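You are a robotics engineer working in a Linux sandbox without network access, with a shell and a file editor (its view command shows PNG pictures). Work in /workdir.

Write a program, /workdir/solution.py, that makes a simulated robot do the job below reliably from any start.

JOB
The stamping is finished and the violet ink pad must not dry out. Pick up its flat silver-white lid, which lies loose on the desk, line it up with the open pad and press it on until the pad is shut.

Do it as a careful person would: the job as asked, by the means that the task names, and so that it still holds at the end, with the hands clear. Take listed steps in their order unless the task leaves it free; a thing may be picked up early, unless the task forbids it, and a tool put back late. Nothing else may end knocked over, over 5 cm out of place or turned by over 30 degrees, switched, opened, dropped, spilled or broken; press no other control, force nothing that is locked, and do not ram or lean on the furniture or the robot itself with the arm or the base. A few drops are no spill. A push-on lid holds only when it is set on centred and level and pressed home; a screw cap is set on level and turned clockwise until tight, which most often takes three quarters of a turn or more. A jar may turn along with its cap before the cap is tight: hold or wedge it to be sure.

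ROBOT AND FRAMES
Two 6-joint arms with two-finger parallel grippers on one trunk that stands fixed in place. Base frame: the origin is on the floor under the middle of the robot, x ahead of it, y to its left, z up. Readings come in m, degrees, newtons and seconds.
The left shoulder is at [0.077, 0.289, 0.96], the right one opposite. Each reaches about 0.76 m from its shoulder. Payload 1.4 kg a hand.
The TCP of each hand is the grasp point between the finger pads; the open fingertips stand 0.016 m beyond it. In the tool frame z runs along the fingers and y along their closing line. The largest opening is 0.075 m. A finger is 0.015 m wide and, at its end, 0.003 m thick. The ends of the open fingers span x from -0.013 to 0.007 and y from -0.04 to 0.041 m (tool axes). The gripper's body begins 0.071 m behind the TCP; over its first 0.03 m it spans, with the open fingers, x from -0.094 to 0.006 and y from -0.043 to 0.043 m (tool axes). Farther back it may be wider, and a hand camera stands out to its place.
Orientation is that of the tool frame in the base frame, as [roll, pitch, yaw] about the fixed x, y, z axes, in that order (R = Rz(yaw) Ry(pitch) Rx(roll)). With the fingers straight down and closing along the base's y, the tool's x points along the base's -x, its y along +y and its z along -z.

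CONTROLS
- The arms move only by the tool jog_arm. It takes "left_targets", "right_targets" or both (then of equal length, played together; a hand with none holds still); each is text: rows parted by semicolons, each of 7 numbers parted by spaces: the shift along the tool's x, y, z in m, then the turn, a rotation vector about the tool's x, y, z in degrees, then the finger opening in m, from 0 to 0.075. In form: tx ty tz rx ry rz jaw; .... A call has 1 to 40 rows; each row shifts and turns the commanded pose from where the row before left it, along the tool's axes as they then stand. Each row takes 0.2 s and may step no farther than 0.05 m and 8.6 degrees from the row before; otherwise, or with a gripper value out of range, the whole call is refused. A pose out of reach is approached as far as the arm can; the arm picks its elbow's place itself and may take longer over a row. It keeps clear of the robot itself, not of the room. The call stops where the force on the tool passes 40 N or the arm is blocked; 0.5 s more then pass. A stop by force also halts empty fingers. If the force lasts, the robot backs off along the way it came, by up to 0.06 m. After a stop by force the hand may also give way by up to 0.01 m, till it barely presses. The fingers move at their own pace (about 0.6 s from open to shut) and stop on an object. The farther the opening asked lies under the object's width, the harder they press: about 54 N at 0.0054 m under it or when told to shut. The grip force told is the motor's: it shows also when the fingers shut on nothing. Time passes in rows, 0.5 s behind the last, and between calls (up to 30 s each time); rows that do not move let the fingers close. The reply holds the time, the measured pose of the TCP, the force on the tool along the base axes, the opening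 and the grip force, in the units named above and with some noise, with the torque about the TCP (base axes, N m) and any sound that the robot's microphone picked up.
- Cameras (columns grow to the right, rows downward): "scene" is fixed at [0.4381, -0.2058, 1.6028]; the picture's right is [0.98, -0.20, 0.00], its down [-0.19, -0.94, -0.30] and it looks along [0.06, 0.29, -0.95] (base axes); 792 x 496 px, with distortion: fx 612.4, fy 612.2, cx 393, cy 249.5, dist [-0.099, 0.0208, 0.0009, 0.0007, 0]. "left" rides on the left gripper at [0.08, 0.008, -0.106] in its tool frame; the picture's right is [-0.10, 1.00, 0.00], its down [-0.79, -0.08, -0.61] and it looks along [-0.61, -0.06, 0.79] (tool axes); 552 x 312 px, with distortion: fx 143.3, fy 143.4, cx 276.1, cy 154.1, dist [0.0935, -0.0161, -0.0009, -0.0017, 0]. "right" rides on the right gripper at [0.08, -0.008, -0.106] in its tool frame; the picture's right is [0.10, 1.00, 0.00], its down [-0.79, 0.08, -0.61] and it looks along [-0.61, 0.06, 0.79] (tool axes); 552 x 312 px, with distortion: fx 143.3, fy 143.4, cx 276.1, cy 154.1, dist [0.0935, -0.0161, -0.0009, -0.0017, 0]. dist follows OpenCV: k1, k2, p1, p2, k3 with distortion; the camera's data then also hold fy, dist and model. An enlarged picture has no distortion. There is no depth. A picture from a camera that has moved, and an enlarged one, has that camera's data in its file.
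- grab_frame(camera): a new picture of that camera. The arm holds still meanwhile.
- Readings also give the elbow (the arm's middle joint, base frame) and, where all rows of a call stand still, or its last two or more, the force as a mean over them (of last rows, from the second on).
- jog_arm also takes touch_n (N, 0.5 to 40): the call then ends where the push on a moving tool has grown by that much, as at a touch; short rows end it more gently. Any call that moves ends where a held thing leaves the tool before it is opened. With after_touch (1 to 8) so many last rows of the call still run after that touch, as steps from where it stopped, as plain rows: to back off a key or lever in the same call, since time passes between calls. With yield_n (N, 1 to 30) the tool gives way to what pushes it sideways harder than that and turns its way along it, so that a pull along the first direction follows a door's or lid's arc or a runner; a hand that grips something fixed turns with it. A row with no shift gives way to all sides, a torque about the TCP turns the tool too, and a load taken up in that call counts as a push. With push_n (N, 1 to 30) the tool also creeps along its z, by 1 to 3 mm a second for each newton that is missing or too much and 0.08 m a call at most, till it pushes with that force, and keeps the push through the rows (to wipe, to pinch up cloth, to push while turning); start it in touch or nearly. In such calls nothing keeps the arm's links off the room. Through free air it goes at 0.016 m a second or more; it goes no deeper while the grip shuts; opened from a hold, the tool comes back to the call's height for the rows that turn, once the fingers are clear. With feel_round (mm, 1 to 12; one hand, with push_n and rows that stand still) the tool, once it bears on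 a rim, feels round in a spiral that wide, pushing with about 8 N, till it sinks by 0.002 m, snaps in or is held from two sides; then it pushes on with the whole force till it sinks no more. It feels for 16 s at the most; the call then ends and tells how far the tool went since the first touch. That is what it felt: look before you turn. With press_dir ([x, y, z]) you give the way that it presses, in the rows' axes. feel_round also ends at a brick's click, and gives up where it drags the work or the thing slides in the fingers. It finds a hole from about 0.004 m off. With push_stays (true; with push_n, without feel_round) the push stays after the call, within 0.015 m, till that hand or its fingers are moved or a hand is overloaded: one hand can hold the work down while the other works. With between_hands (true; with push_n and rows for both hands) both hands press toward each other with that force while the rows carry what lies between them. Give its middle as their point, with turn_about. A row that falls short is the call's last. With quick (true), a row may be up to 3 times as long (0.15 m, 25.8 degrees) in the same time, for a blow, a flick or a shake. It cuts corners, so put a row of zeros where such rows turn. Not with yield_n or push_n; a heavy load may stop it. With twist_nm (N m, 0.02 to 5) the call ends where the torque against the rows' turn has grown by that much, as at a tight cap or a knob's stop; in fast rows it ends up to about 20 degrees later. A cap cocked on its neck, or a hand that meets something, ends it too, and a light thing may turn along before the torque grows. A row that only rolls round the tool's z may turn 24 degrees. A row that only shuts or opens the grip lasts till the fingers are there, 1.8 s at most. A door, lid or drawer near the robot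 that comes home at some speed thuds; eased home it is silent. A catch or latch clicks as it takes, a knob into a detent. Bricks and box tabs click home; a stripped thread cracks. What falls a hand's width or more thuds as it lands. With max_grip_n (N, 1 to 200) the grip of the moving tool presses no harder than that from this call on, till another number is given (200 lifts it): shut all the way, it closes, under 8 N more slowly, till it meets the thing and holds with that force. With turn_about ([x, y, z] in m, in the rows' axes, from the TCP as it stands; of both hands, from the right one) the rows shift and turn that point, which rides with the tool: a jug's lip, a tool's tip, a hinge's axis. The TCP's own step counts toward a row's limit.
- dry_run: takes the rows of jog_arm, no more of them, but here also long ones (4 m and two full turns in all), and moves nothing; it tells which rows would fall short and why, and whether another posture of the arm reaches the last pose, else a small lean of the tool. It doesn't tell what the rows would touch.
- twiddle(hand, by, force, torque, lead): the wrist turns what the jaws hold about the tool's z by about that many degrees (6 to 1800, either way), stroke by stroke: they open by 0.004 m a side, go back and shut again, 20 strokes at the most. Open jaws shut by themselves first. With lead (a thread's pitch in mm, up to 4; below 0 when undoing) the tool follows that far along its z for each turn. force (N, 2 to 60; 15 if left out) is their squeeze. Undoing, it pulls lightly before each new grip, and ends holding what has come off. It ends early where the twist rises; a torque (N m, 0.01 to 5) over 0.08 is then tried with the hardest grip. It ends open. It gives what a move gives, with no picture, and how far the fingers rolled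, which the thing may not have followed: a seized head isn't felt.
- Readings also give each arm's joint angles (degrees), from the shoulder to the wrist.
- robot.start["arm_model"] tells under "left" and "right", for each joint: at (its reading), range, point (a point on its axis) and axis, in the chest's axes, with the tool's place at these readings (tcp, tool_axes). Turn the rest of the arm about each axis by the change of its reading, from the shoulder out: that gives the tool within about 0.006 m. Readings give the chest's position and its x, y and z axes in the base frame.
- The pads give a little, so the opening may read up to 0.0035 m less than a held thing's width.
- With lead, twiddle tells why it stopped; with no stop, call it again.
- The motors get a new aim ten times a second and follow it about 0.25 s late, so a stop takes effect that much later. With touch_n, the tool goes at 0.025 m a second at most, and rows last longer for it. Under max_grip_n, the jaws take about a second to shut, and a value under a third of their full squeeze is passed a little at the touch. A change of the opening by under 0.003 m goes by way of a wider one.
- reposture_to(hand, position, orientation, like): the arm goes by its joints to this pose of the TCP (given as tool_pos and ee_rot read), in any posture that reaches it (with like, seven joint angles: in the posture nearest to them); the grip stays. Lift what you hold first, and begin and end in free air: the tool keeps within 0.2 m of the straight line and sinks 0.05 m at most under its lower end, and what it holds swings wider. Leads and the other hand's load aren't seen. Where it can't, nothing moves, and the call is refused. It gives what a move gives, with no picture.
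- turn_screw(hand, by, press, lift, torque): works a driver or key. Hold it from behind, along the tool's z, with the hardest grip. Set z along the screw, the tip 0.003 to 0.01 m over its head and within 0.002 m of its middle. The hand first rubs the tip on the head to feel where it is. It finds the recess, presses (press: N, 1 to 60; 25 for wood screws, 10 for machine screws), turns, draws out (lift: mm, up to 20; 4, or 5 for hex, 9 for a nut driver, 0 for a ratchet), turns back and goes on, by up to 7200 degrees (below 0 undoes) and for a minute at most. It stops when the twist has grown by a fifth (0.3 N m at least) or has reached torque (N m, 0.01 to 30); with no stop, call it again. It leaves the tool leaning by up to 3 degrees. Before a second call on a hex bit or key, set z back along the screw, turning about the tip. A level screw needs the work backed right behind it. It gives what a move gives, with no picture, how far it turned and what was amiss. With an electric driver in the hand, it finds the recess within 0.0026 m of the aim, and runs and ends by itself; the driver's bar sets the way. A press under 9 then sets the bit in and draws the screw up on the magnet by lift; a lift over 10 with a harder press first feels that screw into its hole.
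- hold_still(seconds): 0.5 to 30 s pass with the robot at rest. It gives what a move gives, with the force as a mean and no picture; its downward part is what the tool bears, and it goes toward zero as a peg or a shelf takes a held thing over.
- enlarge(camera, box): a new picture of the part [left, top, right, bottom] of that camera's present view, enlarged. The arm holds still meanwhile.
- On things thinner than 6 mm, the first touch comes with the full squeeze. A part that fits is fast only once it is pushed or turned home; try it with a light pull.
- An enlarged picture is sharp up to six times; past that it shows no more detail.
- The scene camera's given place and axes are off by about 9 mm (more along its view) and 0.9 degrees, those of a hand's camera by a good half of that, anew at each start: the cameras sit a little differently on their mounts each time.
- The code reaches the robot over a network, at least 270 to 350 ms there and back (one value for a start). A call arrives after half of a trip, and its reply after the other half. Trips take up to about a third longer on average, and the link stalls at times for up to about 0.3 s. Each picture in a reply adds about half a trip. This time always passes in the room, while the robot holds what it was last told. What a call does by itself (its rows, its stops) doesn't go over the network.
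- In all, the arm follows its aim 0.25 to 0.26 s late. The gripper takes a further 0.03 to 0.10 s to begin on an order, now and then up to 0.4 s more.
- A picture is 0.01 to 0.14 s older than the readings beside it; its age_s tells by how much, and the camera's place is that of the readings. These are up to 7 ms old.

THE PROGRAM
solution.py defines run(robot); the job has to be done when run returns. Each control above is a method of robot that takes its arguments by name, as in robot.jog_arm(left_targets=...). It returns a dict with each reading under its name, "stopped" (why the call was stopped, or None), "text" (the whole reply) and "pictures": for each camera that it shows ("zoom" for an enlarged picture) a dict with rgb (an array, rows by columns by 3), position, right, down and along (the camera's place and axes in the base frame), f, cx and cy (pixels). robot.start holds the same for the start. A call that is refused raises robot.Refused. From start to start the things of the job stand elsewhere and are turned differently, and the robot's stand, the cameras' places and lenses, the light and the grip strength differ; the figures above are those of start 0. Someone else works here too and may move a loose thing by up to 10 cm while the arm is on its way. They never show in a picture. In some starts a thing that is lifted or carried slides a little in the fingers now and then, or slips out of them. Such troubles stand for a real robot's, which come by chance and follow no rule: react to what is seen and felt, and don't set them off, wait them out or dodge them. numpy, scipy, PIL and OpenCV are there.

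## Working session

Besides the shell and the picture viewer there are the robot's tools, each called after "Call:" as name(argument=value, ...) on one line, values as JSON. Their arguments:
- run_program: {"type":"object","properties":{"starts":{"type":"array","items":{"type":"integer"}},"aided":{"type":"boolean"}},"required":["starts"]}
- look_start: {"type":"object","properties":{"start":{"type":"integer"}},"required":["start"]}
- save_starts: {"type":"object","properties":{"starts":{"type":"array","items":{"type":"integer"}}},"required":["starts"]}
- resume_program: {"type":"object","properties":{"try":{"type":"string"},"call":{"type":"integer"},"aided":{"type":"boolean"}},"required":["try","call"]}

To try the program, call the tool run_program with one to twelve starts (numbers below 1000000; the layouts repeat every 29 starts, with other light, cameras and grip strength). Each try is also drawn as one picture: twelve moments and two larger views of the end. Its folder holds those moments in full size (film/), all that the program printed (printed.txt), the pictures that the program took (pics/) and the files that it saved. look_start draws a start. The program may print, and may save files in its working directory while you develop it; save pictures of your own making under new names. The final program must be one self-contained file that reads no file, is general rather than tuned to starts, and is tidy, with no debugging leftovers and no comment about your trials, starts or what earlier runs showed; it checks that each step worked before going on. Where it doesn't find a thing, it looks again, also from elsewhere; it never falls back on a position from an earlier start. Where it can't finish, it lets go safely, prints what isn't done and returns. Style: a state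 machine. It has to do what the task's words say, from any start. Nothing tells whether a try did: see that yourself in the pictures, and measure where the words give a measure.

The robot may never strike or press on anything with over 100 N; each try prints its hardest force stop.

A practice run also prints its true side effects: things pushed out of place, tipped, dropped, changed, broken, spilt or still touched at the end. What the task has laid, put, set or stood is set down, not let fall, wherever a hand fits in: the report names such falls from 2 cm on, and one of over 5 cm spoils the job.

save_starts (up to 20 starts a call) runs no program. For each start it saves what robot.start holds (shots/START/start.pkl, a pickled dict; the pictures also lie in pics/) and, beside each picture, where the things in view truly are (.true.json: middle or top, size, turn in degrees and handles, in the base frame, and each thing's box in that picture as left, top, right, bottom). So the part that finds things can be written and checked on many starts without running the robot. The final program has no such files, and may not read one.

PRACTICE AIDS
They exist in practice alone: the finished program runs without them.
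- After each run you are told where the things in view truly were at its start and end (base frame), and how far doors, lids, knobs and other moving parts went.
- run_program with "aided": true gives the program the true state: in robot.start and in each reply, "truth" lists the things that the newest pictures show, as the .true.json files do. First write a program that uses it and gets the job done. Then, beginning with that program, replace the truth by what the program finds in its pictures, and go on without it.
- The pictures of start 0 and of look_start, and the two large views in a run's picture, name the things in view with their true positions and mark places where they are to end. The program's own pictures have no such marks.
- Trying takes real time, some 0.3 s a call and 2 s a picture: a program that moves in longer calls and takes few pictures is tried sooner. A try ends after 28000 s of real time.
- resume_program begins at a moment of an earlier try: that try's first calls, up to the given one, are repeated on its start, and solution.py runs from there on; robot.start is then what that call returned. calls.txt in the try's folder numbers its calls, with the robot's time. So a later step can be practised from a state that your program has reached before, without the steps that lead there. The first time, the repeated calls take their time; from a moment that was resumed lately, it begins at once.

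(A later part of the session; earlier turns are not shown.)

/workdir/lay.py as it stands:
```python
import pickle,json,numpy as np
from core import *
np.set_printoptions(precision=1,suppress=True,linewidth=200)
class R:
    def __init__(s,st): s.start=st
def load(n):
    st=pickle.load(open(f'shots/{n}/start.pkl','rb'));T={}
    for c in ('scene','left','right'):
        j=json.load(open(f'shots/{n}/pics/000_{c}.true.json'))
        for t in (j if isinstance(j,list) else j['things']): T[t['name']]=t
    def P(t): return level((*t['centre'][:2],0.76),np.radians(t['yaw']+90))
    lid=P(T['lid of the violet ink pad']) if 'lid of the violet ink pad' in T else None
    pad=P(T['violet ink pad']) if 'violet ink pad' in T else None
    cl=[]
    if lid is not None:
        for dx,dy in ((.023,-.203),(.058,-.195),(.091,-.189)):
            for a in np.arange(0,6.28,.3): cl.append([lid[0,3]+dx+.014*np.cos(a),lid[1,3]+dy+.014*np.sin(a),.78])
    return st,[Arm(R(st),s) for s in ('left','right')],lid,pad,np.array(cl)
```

```bash
cd /workdir && for d in runs/023_start*; do echo $d $(grep PLAN\  $d/log.txt | tail -1); grep TRIAL $d/log.txt | cut -c1-420; done
```

```text
runs/023_start20 PLAN shut left t33 a-5 h-8 s0.44
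TRIAL tip8.9 | hov[-6.8 -0.0 16.1 0.1 -1.5 -0.0] T[-7.3 -0.2 16.0 1.0] F1 p0 | down[1.1 -2.0 7.5 -1.9] T[0.9 -1.2 7.0 1.0] F1 p0 | SNAP[3.5 -3.3 4.8 -1.9] T[-0.4 0.7 4.0 0.0] F1 p4
runs/023_start23 PLAN shut left t33 a-5 h-83 s0.41
TRIAL tip6.8 | hov[-8.2 0.6 14.2 -0.1 -1.0 -0.2] T[-11.2 1.7 16.0 0.0] F0 p0 | down[3.0 -0.0 6.3 -1.5] T[-1.2 0.4 8.0 1.0] F1 p1 | SNAP[2.9 0.3 3.5 -1.2] T[0.7 0.2 4.0 0.0] F-0 p1
runs/023_start24 PLAN shut left t42 a-5 h-66 s0.36
TRIAL tip8.5 | hov[-8.0 0.4 15.9 -0.2 -1.7 0.1] T[-8.4 0.6 17.0 2.0] F2 p0 | down[3.4 0.2 5.8 -2.0] T[0.1 0.1 6.0 2.0] F2 p1 | SNAP[5.0 0.7 4.5 -1.8] T[0.1 0.1 3.0 0.0] F1 p2
runs/023_start25 PLAN shut left t33 a-5 h-33 s0.43
TRIAL tip8.4 | hov[-7.2 -0.0 16.7 0.2 -1.2 0.2] T[-6.7 0.0 15.0 2.0] F0 p0 | down[4.8 -0.5 9.1 -2.2] T[2.3 0.1 8.0 1.0] F3 p4 | fail[5.1 0.1 6.9 -2.1] T[3.1 0.5 6.0 2.0] F2 p4 | down[5.1 0.1 6.9 -2.1] T[3.1 0.5 6.0 2.0] F2 p4 | fail[7.0 -0.4 5.7 -2.5] T[3.1 0.5 6.0 2.0] F2 p4
TRIAL tip6.2 | hov[-6.7 0.3 16.3 -0.1 -1.3 -0.0] T[-6.2 1.2 15.0 1.0] F1 p0 | down[4.4 0.1 9.0 -2.4] T[3.2 0.6 8.0 1.0] F3 p2 | fail[5.5 0.7 7.0 -2.4] T[3.2 0.6 6.0 2.0] F2 p3 | down[5.5 0.7 7.0 -2.4] T[3.2 0.6 6.0 2.0] F2 p3 | fail[6.4 0.6 5.9 -2.8] T[3.2 0.6 6.0 3.0] F2 p4
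TRIAL tip8.3 | hov[-6.5 -0.4 16.6 0.2 -1.4 0.1] T[-5.7 0.2 15.0 1.0] F1 p0 | down[4.0 -0.0 9.5 -2.4] T[2.4 0.2 8.0 1.0] F2 p4 | fail[4.9 0.4 7.3 -2.3] T[3.2 0.7 6.0 2.0] F3 p4 | down[4.9 0.4 7.3 -2.3] T[3.2 0.7 6.0 2.0] F3 p4 | fail[5.9 -0.2 6.0 -2.5] T[2.4 0.2 6.0 3.0] F1 p4
TRIAL tip6.1 | hov[-6.8 -0.1 16.4 -0.1 -1.5 -0.1] T[-5.6 -0.0 15.0 1.0] F2 p0 | down[3.0 0.2 8.8 -2.3] T[3.3 0.8 8.0 0.0] F3 p1 | fail[5.8 0.7 7.0 -2.5] T[2.4 0.3 6.0 2.0] F3 p4 | down[5.8 0.7 7.0 -2.5] T[2.4 0.3 6.0 2.0] F3 p4 | fail[6.1 -0.9 5.9 -2.6] T[3.3 0.8 6.0 3.0] F1 p4
TRIAL tip8.2 | hov[-7.7 -0.1 15.7 0.1 -1.3 0.3] T[-7.0 0.2 14.0 1.0] F1 p0 | down[3.8 0.6 9.2 -2.2] T[2.5 0.3 8.0 1.0] F3 p2 | fail[5.7 0.2 7.3 -2.1] T[2.5 0.3 6.0 2.0] F2 p4 | down[5.7 0.2 7.3 -2.1] T[2.5 0.3 6.0 2.0] F2 p4 | fail[6.6 0.1 6.0 -2.5] T[3.3 0.9 6.0 3.0] F1 p4
TRIAL tip6.2 | hov[-6.4 -0.4 17.0 0.1 -1.5 0.0] T[-6.1 0.6 16.0 1.0] F1 p0 | down[2.3 0.8 6.3 -2.1] T[0.3 0.1 5.0 0.0] F2 p3 | SNAP[3.8 0.7 5.5 -2.4] T[-0.5 -0.5 4.0 0.0] F1 p5
runs/023_start28 PLAN shut left t33 a-5 h-6 s0.44
TRIAL tip7.6 | hov[-7.6 0.3 17.0 0.2 -1.7 -0.1] T[-10.3 -0.4 19.0 4.0] F1 p0 | down[1.8 -1.6 5.2 -1.5] T[-3.2 -0.6 7.0 4.0] F3 p2 | fail[4.0 -2.4 4.0 -2.2] T[-0.2 -0.3 6.0 3.0] F3 p3 | down[4.0 -2.4 4.0 -2.2] T[-0.2 -0.3 6.0 3.0] F3 p3 | SNAP[5.5 -3.4 0.9 -2.3] T[-0.2 -0.3 4.0 0.0] F2 p4
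runs/023_start32 PLAN shut left t30 a-5 h0 s0.46
TRIAL tip6.2 | hov[-6.0 -0.5 16.8 -0.2 -1.6 0.1] T[-7.0 0.3 17.0 1.0] F2 p0 | down[2.9 -3.0 7.9 -2.1] T[0.0 -2.7 7.0 0.0] F2 p2 | SNAP[3.4 -2.9 5.0 -1.8] T[0.0 0.3 4.0 0.0] F1 p3
runs/023_start38 PLAN shut left t30 a-5 h-40 s0.45
TRIAL tip7.9 | hov[-6.8 0.1 17.1 -0.1 -1.6 0.0] T[-5.5 -0.5 15.0 2.0] F0 p0 | down[4.5 1.2 9.6 -2.5] T[3.0 0.3 7.0 1.0] F3 p1 | fail[5.1 0.8 7.8 -2.2] T[2.3 -0.3 6.0 3.0] F2 p2 | down[5.1 0.8 7.8 -2.2] T[2.3 -0.3 6.0 3.0] F2 p2 | fail[6.0 1.0 6.8 -2.3] T[3.0 0.3 6.0 3.0] F2 p3
TRIAL tip6.5 | hov[-6.6 -0.8 15.7 0.1 -1.4 0.1] T[-6.3 -1.2 14.0 2.0] F0 p0 | down[5.0 0.5 9.0 -2.2] T[3.0 0.3 7.0 1.0] F2 p2 | fail[5.5 0.4 7.6 -2.1] T[3.0 0.3 6.0 3.0] F2 p2 | down[5.5 0.4 7.6 -2.1] T[3.0 0.3 6.0 3.0] F2 p2 | fail[8.3 -0.0 7.4 -2.8] T[3.0 0.3 6.0 3.0] F2 p5
TRIAL tip5.1 | hov[-7.8 0.0 16.0 -0.2 -1.3 0.3] T[-7.0 -0.4 14.0 2.0] F1 p0 | down[5.9 1.3 6.7 -2.1] T[0.8 -0.2 5.0 1.0] F2 p6 | SNAP[7.0 2.2 5.9 -2.2] T[0.1 0.5 4.0 0.0] F2 p7
runs/023_start44 PLAN shut left t33 a-5 h-105 s0.41
TRIAL tip7.4 | hov[-7.8 0.6 13.7 -0.5 -1.2 0.1] T[-8.9 0.8 14.0 3.0] F1 p0 | down[-0.8 -0.8 7.1 -1.3] T[-0.9 1.6 7.0 2.0] F2 p0 | fail[0.4 -0.1 5.1 -1.3] T[0.1 1.8 6.0 2.0] F3 p0 | down[0.4 -0.1 5.1 -1.3] T[0.1 1.8 6.0 2.0] F3 p0 | fail[1.8 0.3 5.0 -2.5] T[0.7 3.0 6.0 3.0] F0 p0
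TRIAL tip6.2 | hov[-6.8 4.3 16.7 0.4 -1.6 -0.1] T[-8.0 5.0 17.0 2.0] F2 p0 | down[-1.9 1.0 9.0 -1.6] T[-2.9 5.2 9.0 2.0] F3 p0 | fail[-0.8 1.9 7.5 -1.4] T[-1.7 4.5 8.0 1.0] F5 p1 | down[-0.8 1.9 7.5 -1.4] T[-1.7 4.5 8.0 1.0] F5 p1 | fail[2.6 2.5 7.1 -3.4] T[-1.9 5.5 8.0 1.0] F3 p3
TRIAL tip5.2 | hov[-7.5 0.0 14.5 -0.7 -1.6 -0.2] T[-8.1 0.7 15.0 2.0] F1 p0 | down[-1.2 -0.8 7.7 -1.8] T[-2.3 2.3 8.0 2.0] F4 p0 | fail[0.1 -0.0 7.3 -1.6] T[-0.2 2.8 7.0 2.0] F3 p0 | down[0.1 -0.0 7.3 -1.6] T[-0.2 2.8 7.0 2.0] F3 p0 | fail[1.8 -1.0 4.4 -2.6] T[-0.5 -0.4 4.0 0.0] F1 p3
TRIAL tip8.0 | hov[-6.3 1.8 14.8 0.0 -1.5 0.0] T[-6.3 2.3 15.0 2.0] F1 p0 | down[-2.2 1.2 7.3 -1.3] T[-4.4 2.8 7.0 2.0] F3 p2 | fail[-1.3 1.6 7.2 -1.4] T[-3.4 3.0 7.0 2.0] F4 p2 | down[-1.3 1.6 7.2 -1.4] T[-3.4 3.0 7.0 2.0] F4 p2 | fail[4.5 2.9 6.5 -2.4] T[-2.5 3.2 7.0 1.0] F4 p7
TRIAL tip7.0 | hov[-6.9 1.8 17.3 0.0 -1.6 0.0] T[-8.3 1.7 18.0 2.0] F1 p0 | down[-1.6 0.3 6.8 -1.4] T[-3.4 3.0 8.0 2.0] F5 p1 | fail[-0.6 0.7 6.3 -1.6] T[-2.2 2.3 7.0 2.0] F4 p1 | down[-0.6 0.7 6.3 -1.6] T[-2.2 2.3 7.0 2.0] F4 p1 | fail[3.6 2.5 5.4 -2.5] T[-1.3 2.5 7.0 1.0] F2 p5
TRIAL tip5.9 | hov[-7.9 0.2 14.6 -0.3 -1.3 0.2] T[-9.0 0.5 15.0 1.0] F2 p0 | down[0.4 -0.5 5.5 -1.5] T[0.5 -0.1 5.0 1.0] F3 p3 | SNAP[0.9 0.9 4.7 -1.0] T[0.5 -0.1 4.0 0.0] F1 p4
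runs/023_start46 PLAN shut right t42 a-5 h2 s0.38
TRIAL tip6.7 | hov[-7.7 -0.6 15.7 -0.1 -1.4 0.1] T[-7.1 0.5 15.0 1.0] F2 p0 | down[3.5 2.6 8.0 -2.0] T[0.0 2.3 8.0 2.0] F2 p4 | SNAP[2.9 2.3 5.0 -1.9] T[-0.1 0.3 3.0 1.0] F-0 p5
runs/023_start50 PLAN shut right t39 a-18 h13 s-0.04
TRIAL tip6.7 | hov[-8.3 0.1 15.4 0.3 -1.2 0.7] T[-8.7 0.4 16.0 1.0] F1 p0 | down[3.3 1.6 4.6 -1.6] T[0.2 -0.9 6.0 2.0] F2 p4 | SNAP[4.3 1.1 3.6 -1.6] T[0.2 -0.9 3.0 1.0] F3 p4
runs/023_start51 PLAN shut left t42 a-30 h11 s0.12
TRIAL tip7.4 | hov[-6.9 0.7 15.8 -0.0 -1.7 0.1] T[-7.5 1.1 16.0 2.0] F2 p0 | down[1.1 -1.6 5.6 -1.7] T[0.3 -0.3 6.0 2.0] F2 p1 | fail[2.4 -2.9 5.8 -2.0] T[-0.6 -0.2 5.0 2.0] F1 p3 | down[2.4 -2.9 5.8 -2.0] T[-0.6 -0.2 5.0 2.0] F1 p3 | SNAP[3.5 -2.9 4.7 -2.4] T[0.5 0.7 4.0 0.0] F-0 p4
runs/023_start55 PLAN shut left t30 a-5 h10 s0.46
TRIAL tip8.4 | hov[-8.1 -0.6 16.5 0.2 -1.5 0.1] T[-8.9 -0.9 18.0 3.0] F1 p0 | down[-1.1 -0.7 7.1 -1.5] T[-2.8 -0.8 8.0 3.0] F3 p1 | fail[2.9 -1.9 6.1 -1.4] T[0.0 -2.3 7.0 1.0] F2 p2 | down[2.9 -1.9 6.1 -1.4] T[0.0 -2.3 7.0 1.0] F2 p2 | fail[3.6 -0.7 0.7 -1.7] T[-0.5 0.8 4.0 0.0] F-0 p3
TRIAL tip5.2 | hov[-7.2 0.3 16.1 -0.2 -1.3 0.2] T[-7.9 -1.0 17.0 2.0] F0 p0 | down[0.8 0.1 5.5 -1.5] T[-1.7 -0.0 6.0 3.0] F2 p2 | fail[3.3 -0.9 5.7 -1.9] T[-0.7 -0.2 6.0 3.0] F2 p4 | down[3.3 -0.9 5.7 -1.9] T[-0.7 -0.2 6.0 3.0] F2 p4 | SNAP[3.1 -2.2 4.0 -1.9] T[0.5 0.7 5.0 0.0] F-0 p4
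```

```bash
cd /workdir && cat src/c_vision.py
```

```text
# ---------------------------------------------------------------- vision

Fit = namedtuple("Fit", "pose support count score way", defaults=[None])


def best(fits):
    return max(fits, key=lambda fit: fit.score)


def spread(sideways, height, tilt, yaw):
    """The covariance of a part's pose, in its own axes."""
    return np.diag(np.square([sideways, sideways, height, tilt, tilt, yaw]))


class Picture:
    """A picture with its camera's pose in the base frame. It finds parts by their colour and edges."""

    def __init__(self, data, correction=np.eye(4)):
        axes = Rotation.from_matrix(np.c_[data["right"], data["down"], data["along"]]).as_matrix()
        self.pose = pose(axes, data["position"]) @ correction
        self.focal = np.array([data["f"], data.get("fy", data["f"])])
        self.centre = np.array([data["cx"], data["cy"]])
        self.distortion = data.get("dist")
        self.rgb = cv2.GaussianBlur(np.asarray(data["rgb"], np.float32), (0, 0), 0.8)
        self.free = np.ones(self.rgb.shape[:2], np.float32)

    def project(self, points):
        local = apply(inverse(self.pose), points)
        flat = np.clip(local[..., :2] / np.maximum(local[..., 2:], MM), -2, 2)
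        if self.distortion is not None:
            k1, k2, p1, p2 = self.distortion[:4]
            radius = np.square(flat).sum(axis=-1, keepdims=True)
            flat = (flat * (1 + k1 * radius + k2 * radius ** 2 + 2 * (flat @ [p2, p1])[..., None])
                    + radius * np.array([p2, p1]))
        return self.centre + self.focal * flat

    @staticmethod
    def sample(image, pixels):
        grid = pixels.astype(np.float32).reshape(len(pixels), -1, 2)
        values = cv2.remap(image, grid, None, cv2.INTER_LINEAR, borderMode=cv2.BORDER_CONSTANT)
        return values.reshape(pixels.shape[:-1] + image.shape[2:])

    def cover(self, shape, place, margin):
        """Leave what the shape hides, and a margin in pixels, out of all later searches."""
        for hull in shape.hulls():
            outline = cv2.convexHull(np.round(self.project(apply(place, hull))).astype(np.int32))
            cv2.fillConvexPoly(self.free, outline, 0.0)
            cv2.polylines(self.free, [outline], True, 0.0, 2 * margin + 1)

    def candidates(self, part, plane, reach, count=3):
        """Poses on a plane, within reach of its origin, where a patch of the part's size and colour lies."""
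        cell = 2 * MM
        ticks = np.arange(-reach, reach, cell)
        pixels = self.project(apply(plane, np.stack(np.meshgrid(ticks, ticks, [TOP], indexing="ij"), -1)[:, :, 0]))
        seen = self.sample(self.free, pixels)
        colour = part.colour(self.sample(self.rgb, pixels)) * seen
        x, y = np.meshgrid(*2 * [np.arange(-34, 35) * cell], indexing="ij")
        headings = np.arange(-90, 90, 6) * DEG
        scores = []
        for heading in headings:
            u, v = x * np.cos(heading) + y * np.sin(heading), y * np.cos(heading) - x * np.sin(heading)
            lengthwise, crosswise = abs(u) < 43 * MM, abs(v) < 26 * MM
            zones = [lengthwise & crosswise]
            zones += [crosswise & (abs(s * u - 54 * MM) < 5 * MM) for s in (-1, 1)]
            zones += [lengthwise & (abs(s * v - 37 * MM) < 5 * MM) for s in (-1, 1)]
            kernels = [(zone / zone.sum()).astype(np.float32) for zone in zones]
            shares = np.array([cv2.filter2D(seen, -1, k, borderType=cv2.BORDER_CONSTANT) for k in kernels])
            means = np.array([cv2.filter2D(colour, -1, k, borderType=cv2.BORDER_CONSTANT) for k in kernels])
            means /= np.maximum(shares, 0.01)
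            contrast = np.where(shares[1:] > 0.12, means[0] - means[1:], 0.1)
            scores.append((shares[0] > 0.15) * (np.tanh(contrast / 0.6).mean(axis=0) + 0.5 * contrast.min(axis=0)))
        peak, which = np.max(scores, axis=0), np.argmax(scores, axis=0)
        found = []
        while len(found) < count and peak.max() > 0.25:
            i, j = np.unravel_index(peak.argmax(), peak.shape)
            found.append(plane @ level((ticks[i], ticks[j], 0), headings[which[i, j]]))
            peak[np.hypot(*np.meshgrid(ticks - ticks[i], ticks - ticks[j], indexing="ij")) < 0.04] = 0
        return found

    def violet(self, place):
        """Whether most of what shows of a part's top at this place is violet."""
        pixels = self.project(apply(place, list(product(np.arange(-40, 41, 4) * MM, np.arange(-24, 25, 4) * MM, [TOP]))))
        seen = self.sample(self.free, pixels)
        return (violetness(self.sample(self.rgb, pixels)) > 0.35) @ seen > 0.6 * seen.sum()

    def clutter(self, plane, reach):
        """Places on the desk where something else than bare wood shows, by a sharp change of hue."""
        ticks = np.arange(-reach, reach, 2 * MM)
        places = apply(plane, np.stack(np.meshgrid(ticks, ticks, [0.02], indexing="ij"), -1)[:, :, 0])
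        pixels = self.project(places)
        shade = np.log(self.sample(self.rgb, pixels) + 12)
        sharp = cv2.morphologyEx(shade[..., 2] - shade[..., 0], cv2.MORPH_GRADIENT, np.ones((3, 3))) > 0.13
        dark = np.uint8(shade[..., 0] < np.percentile(shade[..., 0], 70) - 0.9)
        off_desk = cv2.dilate(cv2.erode(dark, np.ones((9, 9))), np.ones((19, 19))) > 0
        return places[sharp & ~off_desk & (self.sample(self.free, pixels) > 0.99)][::4]

    def fit(self, shape, guess, covariance):
        """The pose near the guess at which the shape's edges match the picture's best."""
        return best(self._refine(shape, start, guess, covariance) for start in self._search(shape, guess, covariance))

    def locate(self, part, guess, covariance, way=None):
        """Fit a part whose own x points this way, or either way. Gives the fit faced as the guess is."""
        fits = []
        for start in (guess, guess @ HALF_TURN) if way is None else [facing(guess, way)]:
            axes = np.kron(np.eye(2), (inverse(guess) @ start)[:3, :3])
            near = start, axes.T @ covariance @ axes
            fits.append(self._fit_pad(*near) if part is PAD else self.fit(part, *near))
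        fit = best(fits)
        return fit._replace(pose=facing(fit.pose, guess[:3, 0]), way=fit.pose[:3, 0])

    def _fit_pad(self, guess, covariance):
        """The pad's parallel edges are easily mixed up. So fit its violet outline first, and the rest from there."""
        tinted = copy(self)
        tinted.rgb = cv2.merge(3 * [200 * np.clip(violetness(self.rgb), -0.05, 0.35) + 180])
        outline = tinted.fit(PAD_OUTLINE, guess, covariance)
        outline = best([outline, tinted._refine(PAD_OUTLINE, outline.pose, guess, covariance, (24, 12, 6, 3, 1.5, 1))])
        fit = self._refine(PAD, outline.pose, outline.pose, covariance / 16)
        return Fit(fit.pose, (outline.support + fit.support) / 2, outline.count, outline.score + fit.score)

    def _edges(self, shape, place):
        """The shape's edge points: own coordinates, pixels, normals, weights, and motion along the normals."""
        points, directions, weights = shape.edges(apply(inverse(place), self.pose[:3, 3]))
        pixels = self.project(apply(place, points))
        tangents = unit(self.project(apply(place, points + 0.1 * MM * directions)) - pixels)
        normals = tangents[:, ::-1] * [-1, 1]
        moved = np.array([self.project(apply(place @ step(1e-5 * axis), points)) for axis in np.eye(6)])
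        return points, pixels, normals, weights, ((moved - pixels) * normals).sum(axis=-1).T / 1e-5

    def _responses(self):
        """How surely an edge lies at each pixel, for eight directions of its normal."""
        smooth = cv2.GaussianBlur(self.rgb, (0, 0), 1.0)
        across, down = (cv2.Sobel(smooth, -1, dx, 1 - dx) / 8 for dx in (1, 0))
        brightness = cv2.blur(smooth.mean(axis=2), (7, 7)) + 25
        slopes = [np.linalg.norm(across * np.cos(a) + down * np.sin(a), axis=2) / brightness
                  for a in np.arange(8) * np.pi / 8]
        steepest = np.max(slopes, axis=0) + 1e-6
        return [((s / steepest) ** 6 * s ** 2 / (s ** 2 + 0.04 ** 2) * self.free).astype(np.float32) for s in slopes]

    def _search(self, shape, guess, covariance, count=4):
        """A few good starting poses, from a random search that narrows down step by step."""
        points, pixels, normals, weights, motion = (column[::2] for column in self._edges(shape, guess))
        weights = weights / max(weights @ self.sample(self.free, pixels), 10)
        sectors = np.round(np.arctan2(normals[:, 1], normals[:, 0]) / (np.pi / 8)).astype(int) % 8
        prior, stiffness = np.linalg.inv(covariance), motion.T @ motion / len(motion)
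        responses, random = self._responses(), np.random.default_rng(0)
        tries = random.multivariate_normal(np.zeros(6), covariance, 5000)
        tries[0] = 0
        for blur in (8, 4, 2):
            moved = points @ turn(tries[:, 3:]).transpose(0, 2, 1) + tries[:, None, :3]
            pixels = self.project(apply(guess, moved))
            scores = -0.002 * np.einsum("ni,ij,nj->n", tries, prior, tries)
            for sector in np.unique(sectors):
                wide = cv2.dilate(responses[sector], np.ones((blur + 1, blur + 1), np.uint8))
                wide = cv2.GaussianBlur(wide, (0, 0), blur / 2) + 0.3 * (1 - self.free)
                chosen = sectors == sector
                scores += self.sample(wide, pixels[:, chosen]) @ weights[chosen]
            leaders = tries[np.argsort(-scores)[:100]]
            jitter = np.linalg.inv(stiffness / (0.35 * blur) ** 2 + 2 * prior)
            tries = np.r_[leaders, np.repeat(leaders, 30, axis=0) + random.multivariate_normal(np.zeros(6), jitter, 3000)]
        starts = []
        for leader in leaders:
            if len(starts) < count and all((leader - s) @ stiffness @ (leader - s) > 4 for s in starts):
                starts.append(leader)
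        return [guess @ step(s) for s in starts]

    def _nearest_edges(self, pixels, normals, reach):
        """For each point the distance along its normal to the likeliest edge, its sureness, and whether it shows."""
        distances = np.arange(-2 * reach - 1, 2 * reach + 1.01, 0.25)
        grid = (pixels[:, None, None] + distances[:, None, None] * normals[:, None, None]
                + np.arange(-4, 5)[:, None] * (normals[:, ::-1] * [1, -1])[:, None, None])
        free = self.sample(self.free, grid).min(axis=2) > 0.99
        shown = free[:, abs(distances) < 7].all(axis=1)
        profiles = self.sample(self.rgb, grid).mean(axis=2)
        slopes = np.linalg.norm(profiles[:, 6:] - profiles[:, :-6], axis=2) / 1.5
        slopes /= profiles.mean(axis=(1, 2))[:, None] + 25
        sure = slopes ** 2 / (slopes ** 2 + 0.04 ** 2)
        peaks = (slopes[:, 1:-1] >= slopes[:, :-2]) & (slopes[:, 1:-1] > slopes[:, 2:])
        sure, distances = sure[:, 1:-1] * peaks * free[:, :-8] * free[:, 8:], distances[4:-4]
        chosen = (sure * np.exp(-0.5 * (distances / reach) ** 2)).argmax(axis=1)
        return distances[chosen], sure[np.arange(len(chosen)), chosen] * shown, shown

    def _refine(self, shape, place, guess, covariance, reaches=(3, 2, 1.5, 1)):
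        """Pull the shape's edges onto the picture's."""
        prior = np.linalg.inv(covariance)
        for reach in reaches:
            _, pixels, normals, weights, motion = self._edges(shape, place)
            distances, sure, shown = self._nearest_edges(pixels, normals, reach)
            strayed, change = offset(guess, place), np.zeros(6)
            for _ in range(6):
                misses = distances - motion @ change
                trust = 0.3 * weights * sure / (1 + (misses / (0.6 * reach)) ** 2) ** 2
                change = np.linalg.solve((motion.T * trust) @ motion + prior,
                                         (motion.T * trust) @ distances - prior @ strayed)
            place = place @ step(change)
        matched = weights @ (sure * np.exp(-0.5 * (misses / 0.9) ** 2))
        total = weights @ shown
        strayed = offset(guess, place)
        return Fit(place, matched / max(total, 1.0), total, matched - 0.3 * total - 0.3 * strayed @ prior @ strayed)


class Camera:
    """One of the robot's cameras. Its lens is an earlier picture, which tells where things will show."""

    def __init__(self, robot, name):
        self.robot, self.name = robot, name
        self.lens, self.correction = Picture(robot.start["pictures"][name]), np.eye(4)

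    def look(self, points=None, border=12):
        """A new picture, enlarged round the points if some are given."""
        if points is None:
            return Picture(self.robot.grab_frame(camera=self.name)["pictures"][self.name], self.correction)
        pixels, size = self.lens.project(points), np.array(self.lens.free.shape[::-1])
        low = np.clip(pixels.min(axis=0) - border, 0, size - 40)
        high = np.clip(pixels.max(axis=0) + border, low + 40, size)
        reply = self.robot.enlarge(camera=self.name, box=[int(value) for value in (*low, *high)])
        return Picture(reply["pictures"]["zoom"], self.correction)


def search(look, part, plane, reach, way=None, support=0.68):
    """The fit of a part that lies near the plane, within reach of its origin, or None. look takes the pictures."""
    def doubt(guess, sideways, yaw):
        depth = np.r_[unit(apply(inverse(guess), whole.pose[:3, 3])) * 12 * MM, 0, 0, 0]
        return spread(sideways, 2 * MM, 2 * DEG, yaw) + np.outer(depth, depth)

    whole = look()
    rough = [whole.locate(part, guess, doubt(guess, 10 * MM, 4 * DEG), way)
             for guess in [plane, *whole.candidates(part, plane, reach)]]
    rough = [fit for fit in rough if whole.violet(fit.pose) == (part is PAD)]
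    for guess, *_ in sorted(rough, key=lambda fit: -fit.score)[:3]:
        fit = look(part.corners(guess)).locate(part, guess, doubt(guess, 3 * MM, 3 * DEG), way)
        if fit.support > support and fit.count > 25:
            return fit
    return None


def past(look, lid):
    """A way to take pictures that leaves out what the lid hides, if its pose is given."""
    def covered(points=None):
        picture = look(points)
        if lid is not None:
            picture.cover(LID, lid, 3)
        return picture
    return covered
```

```bash
cd /workdir && head -60 runs/023_start23/log.txt | cut -c1-220; ls runs/023_start23 | head -80
```

```text
SURVEY t=0
   1 lid [548.5 25.1 759.4 -0.6 -1.8 0.3] s0.83 n289  vio(431 -70 766 y-83 t0)
   2 pad [443.6 -76.6 768.9 0.8 -1.0 -82.7] s0.80 n98  vio(431 -70 766 y-83 t0)
PLAN t=4
   PLAN shut left t33 a-5 h-83 s0.41
APPROACH t=4
   CAL True [0.7 2.3 1.3 0.0 0.0 0.3]
   3 lid [551.3 43.2 743.5 -0.8 0.5 -2.8] s0.12 n229 tip [-6.2 -20.1 95.8 33.9] vio(431 -70 766 y-83 t0) lid(530 30 766 y0 t0)
   4 lid [630.9 54.1 772.5 0.4 0.9 -54.9] s0.09 n288 tip [-26.5 -86.6 67.1 33.5] vio(431 -70 766 y-83 t0) lid(530 30 766 y0 t0)
   5 lid [530.3 70.3 749.5 -0.3 1.3 51.4] s0.09 n215 tip [-28.7 -40.2 88.9 33.9] vio(431 -70 766 y-83 t0) lid(530 30 766 y0 t0)
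RECOVER t=23
   FINGERS gap 74.9 room 37 F [-6.5 4.6 -0.8]
SURVEY t=35
   6 lid [546.0 24.9 764.2 -0.4 -1.0 0.4] s0.84 n289 tip [-347.4 235.5 223.9 -0.2] vio(431 -70 766 y-83 t0)
   7 pad [443.6 -76.6 768.8 0.9 -1.0 -82.7] s0.80 n98  vio(431 -70 766 y-83 t0)
PLAN t=41
   PLAN shut left t33 a-5 h-83 s0.41
APPROACH t=41
   CAL True [0.7 2.3 1.3 0.0 -0.0 0.3]
   8 lid [525.1 44.4 744.5 1.0 1.2 -2.8] s0.78 n89 tip [15.0 -17.0 95.5 34.3] vio(431 -70 766 y-83 t0) lid(530 30 766 y0 t0)
GRASP t=58
   9 lid [530.2 44.0 742.1 1.3 5.2 -1.3] s0.65 n242 tip [-15.1 -0.0 67.2 37.7] vio(431 -70 766 y-83 t0) lid(530 30 766 y0 t0)
   10 lid [531.4 42.7 745.7 2.2 5.9 -0.8] s0.70 n242 tip [-8.5 1.7 30.6 34.2] vio(431 -70 766 y-83 t0) lid(530 30 766 y0 t0)
   11 lid [533.1 41.7 746.9 2.2 5.7 -0.7] s0.72 n240 tip [-6.8 1.5 9.7 33.0] vio(431 -70 766 y-83 t0) lid(530 30 766 y0 t0)
   12 lid [534.3 41.2 746.3 2.3 5.4 -0.8] s0.70 n242 tip [-5.8 0.4 9.4 32.6] vio(431 -70 766 y-83 t0) lid(530 30 766 y0 t0)
   13 lid [533.7 41.6 746.8 2.3 5.6 -0.6] s0.74 n238 tip [-3.4 0.3 7.0 33.5] vio(431 -70 766 y-83 t0) lid(530 30 766 y0 t0)
   14 lid [533.4 42.2 747.1 2.3 5.7 -0.8] s0.73 n240 tip [-4.5 -0.5 6.5 33.1] vio(431 -70 766 y-83 t0) lid(530 30 766 y0 t0)
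   15 lid [533.2 42.4 746.9 2.4 5.7 -0.8] s0.73 n239 tip [-5.5 0.6 7.5 32.9] vio(431 -70 766 y-83 t0) lid(530 30 766 y0 t0)
   FINGERS gap 58.5 room 43 F [1.6 -1.4 0.3]
   16 lid [533.7 42.8 747.1 2.4 5.7 -0.7] s0.74 n219 tip [-5.5 -0.0 6.8 32.9] 
   17 lid [527.6 47.0 772.8 3.2 7.2 -0.7] s0.76 n219 tip [-5.2 -0.1 6.7 33.0] 
CARRY t=98
   18 lid [425.4 -64.3 783.5 -0.2 -0.0 -82.1] s0.72 n219 tip [-5.3 0.1 6.6 32.7] 
   19 pad [432.9 -57.6 748.9 -0.9 0.4 -81.6] s0.64 n45 WALL [5.3 -8.5 34.2 0.6 -0.5 -0.5] T[4.6 -9.3 35.0 5.0] 
   20 pad [443.4 -55.1 752.0 0.0 0.2 -65.3] s0.14 n47 WALL [2.7 -6.4 31.3 -0.2 -0.2 -16.8] T[4.6 -9.3 35.0 5.0] 
   21 lid [343.7 -64.4 784.4 -0.9 0.5 -83.3] s0.73 n218 tip [-5.1 0.0 6.6 32.8] 
   22 pad [433.3 -55.6 741.1 -4.3 3.0 -84.7] s0.81 n101 WALL [-1.7 -94.0 34.2 3.4 -2.6 1.3] T[-2.5 -92.1 36.0 5.0] 
ALIGN t=118
   23 lid [433.6 -53.6 763.2 -4.8 3.6 -84.7] s0.73 n215 tip [-5.5 0.2 6.8 32.9] 
   23 pad [434.3 -61.7 746.8 -4.5 3.2 -84.2] s0.81 n26 WALL [-9.1 -0.7 16.2 -0.2 0.5 -0.5] T[-6.1 2.0 12.0 1.0] 
   24 lid [438.5 -61.0 773.4 -4.3 2.9 -84.2] s0.75 n214 tip [-5.3 0.1 6.5 32.7] 
   24 pad [431.2 -56.5 752.7 -4.5 3.2 -84.2] s0.80 n34 WALL [4.0 5.1 21.1 0.2 -0.4 -0.0] T[2.5 6.0 22.0 1.0] 
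   25 lid [432.8 -49.8 767.8 -4.4 2.3 -84.3] s0.71 n218 tip [-5.4 0.2 6.7 32.9] 
   25 pad [431.2 -56.3 752.4 -4.5 3.2 -84.2] s0.81 n25 WALL [-7.1 1.3 14.3 0.1 -0.9 -0.2] T[-10.0 2.5 17.0 1.0] 
   26 lid [433.4 -49.5 768.7 -4.4 1.2 -83.7] s0.71 n217 tip [-5.4 0.1 6.4 32.4] 
   26 pad [431.1 -56.2 752.4 -4.5 3.2 -84.2] s0.81 n26 WALL [-7.3 1.4 14.5 0.1 -2.0 0.3] T[-10.0 2.5 18.0 1.0] 
   27 lid [432.1 -48.2 766.8 -4.8 2.4 -84.4] s0.69 n218 tip [-5.4 0.2 6.8 32.9] 
   27 pad [431.2 -56.5 752.6 -4.5 3.2 -84.2] s0.74 n25 WALL [-8.9 0.9 13.2 -0.3 -0.8 -0.3] T[-11.2 1.7 16.0 0.0] 
   28 lid [435.8 -50.6 770.9 -4.1 1.1 -83.8] s0.73 n217 tip [-5.3 0.1 6.6 32.7] 
   28 pad [431.3 -56.3 752.4 -4.5 3.2 -84.2] s0.77 n27 WALL [-6.3 3.4 16.7 0.4 -2.1 0.2] T[-8.8 4.4 20.0 1.0] 
   29 lid [431.1 -48.6 766.4 -4.9 2.5 -84.3] s0.72 n218 tip [-5.5 0.2 6.8 32.9] 
   29 pad [431.2 -56.6 752.7 -4.5 3.2 -84.2] s0.79 n26 WALL [-8.7 -0.2 12.6 -0.4 -0.8 -0.2] T[-11.3 0.7 15.0 0.0] 
   30 lid [434.7 -50.9 770.3 -4.3 1.3 -84.0] s0.73 n217 tip [-5.3 0.1 6.6 32.7] 
   30 pad [431.3 -56.3 752.3 -4.5 3.2 -84.3] s0.75 n26 WALL [-6.0 2.5 16.3 0.1 -1.9 0.1] T[-8.9 3.4 20.0 1.0] 
   31 lid [432.2 -49.0 767.2 -4.6 2.2 -84.3] s0.70 n217 tip [-5.3 0.2 6.8 32.9] 
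   31 pad [431.2 -56.6 752.7 -4.5 3.2 -84.2] s0.81 n25 WALL [-8.2 0.8 13.4 -0.1 -1.0 -0.2] T[-11.2 1.7 16.0 0.0] 
SEAT t=156
   HEARD jog_arm snap
TRIAL tip6.8 | hov[-8.2 0.6 14.2 -0.1 -1.0 -0.2] T[-11.2 1.7 16.0 0.0] F0 p0 | down[3.0 -0.0 6.3 -1.5] T[-1.2 0.4 8.0 1.0] F1 p1 | SNAP[2.9 0.3 3.5 -1.2] T[0.7 0.2 4.0 0.0] F-0 p1
RELEASE t=165
calls.txt
d001.jpg
d002.jpg
d003.jpg
d004.jpg
d005.jpg
d006.jpg
d007.jpg
d008.jpg
d009.jpg
d010.jpg
d011.jpg
d012.jpg
d013.jpg
d014.jpg
d015.jpg
d016.jpg
d017.jpg
d018.jpg
d019.jpg
d020.jpg
d021.jpg
d022.jpg
d023.jpg
d024.jpg
d025.jpg
d026.jpg
d027.jpg
d028.jpg
d029.jpg
d030.jpg
d031.jpg
d032.jpg
film
film.png
log.txt
pics
printed.txt
solution.py
```

```bash
cd /workdir && ls runs/023_start23/pics | head -40; cat runs/023_start23/calls.txt | head -20 | cut -c1-150
```

```text
000_left.json
000_left.png
000_right.json
000_right.png
000_scene.json
000_scene.png
003_scene.json
003_scene.png
004_zoom.json
004_zoom.png
005_scene.json
005_scene.png
006_zoom.json
006_zoom.png
007_scene.json
007_scene.png
011_zoom.json
011_zoom.png
012_left.json
012_left.png
013_zoom.json
013_zoom.png
015_zoom.json
015_zoom.png
016_zoom.json
016_zoom.png
024_scene.json
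024_scene.png
025_zoom.json
025_zoom.png
026_scene.json
026_scene.png
027_zoom.json
027_zoom.png
028_scene.json
028_scene.png
032_zoom.json
032_zoom.png
033_left.json
033_left.png
1 2.4 s jog_arm
2 4.4 s jog_arm
3 4.8 s grab_frame
4 9.5 s enlarge
5 10.9 s grab_frame
6 15.4 s enlarge
7 16.7 s grab_frame
8 21.3 s jog_arm
9 22.6 s jog_arm
10 22.9 s enlarge
11 23.5 s grab_frame
12 27.8 s enlarge
13 29.1 s enlarge
14 30.5 s enlarge
15 32.9 s jog_arm
16 34.6 s jog_arm
17 35.6 s jog_arm
18 39.7 s jog_arm
19 40.7 s jog_arm
20 41.0 s grab_frame
```

View /workdir/runs/023_start23/d003.jpg

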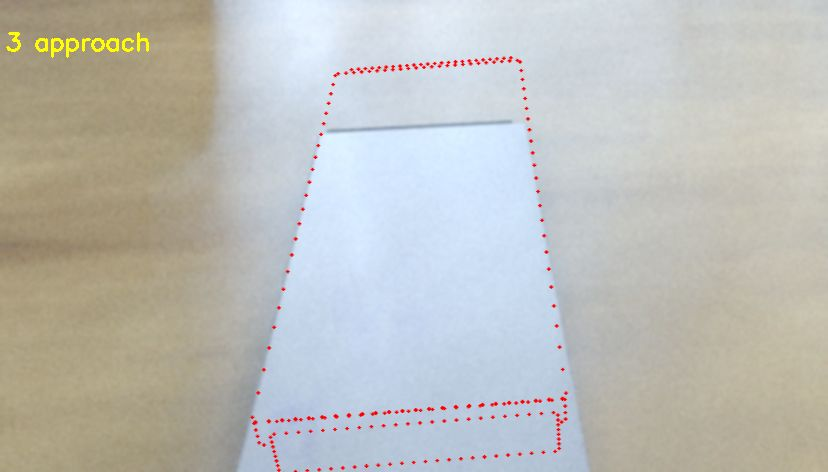

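```bash
cd /workdir && cat runs/023_start23/pics/012_left.json | head -c 900; echo; python3 -c "
import cv2,numpy as np
a=cv2.imread('runs/023_start23/pics/012_left.png');b=cv2.imread('runs/023_start23/pics/033_left.png')
cv2.imwrite('mine/v.png',cv2.resize(np.hstack([a,b])[::-1,::-1],None,fx=1.3,fy=1.3))"; ls; sed -n 1,40p t52.py
```

```text
{"position": [0.4188, 0.0316, 0.9028], "right": [0.0765, 0.9959, 0.0475], "down": [0.3217, -0.0697, 0.9443], "along": [0.9438, -0.0569, -0.3257], "f": 143.3, "cx": 276.1, "cy": 154.1, "fy": 143.4, "dist": [0.0935, -0.0161, -0.0009, -0.0017, 0], "model": "radial", "age_s": 0.12}
build.py
bundle.py
calib.py
core.py
devlib.py
dv.py
ev.py
exp1.py
kin.py
lay.py
mine
mont.py
o0.txt
o1.txt
ortho.py
pics
probe.py
probe2.py
probe3.py
probe4.py
runs
shots
solution.py
src
start0
summ.py
t1.py
t10.py
t11.py
t12.py
t13.py
t14.py
t15.py
t16.py
t17.py
t18.py
t19.py
t2.py
t20.py
t21.py
t22.py
t3.py
t30.py
t31.py
t32.py
t33.py
t4.py
t40.py
t41.py
t42.py
t43.py
t44.py
t45.py
t46.py
t47.py
t48.py
t49.py
t5.py
t50.py
t51.py
t52.py
t53.py
t54.py
t55.py
t56.py
t6.py
t7.py
t8.py
t9.py
tile.py
from lay import *
import sys
bad=0
for n in range(40):
    st,arms,lid,pad,cl=load(n)
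    if lid is None or pad is None: print(n,'no truth');continue
    P=Picture(st['pictures']['scene'])
    def look(points=None):
        q=copy(P);q.free=np.ones_like(P.free);return q
    l=search(look,LID,DESK,0.28,support=0.5);p=search(past(look,l and l.pose),PAD,DESK,0.28,support=0.5)
    def d(f,T): return 'None' if f is None else '%s h%4.0f s%.2f n%d'%(((f.pose-T)[:3,3]*1e3).round(),np.degrees(wrap(np.arctan2(f.way[1],f.way[0])-heading_of(T))),f.support,f.count)
    print(n,d(l,lid),'|',d(p,pad))
```

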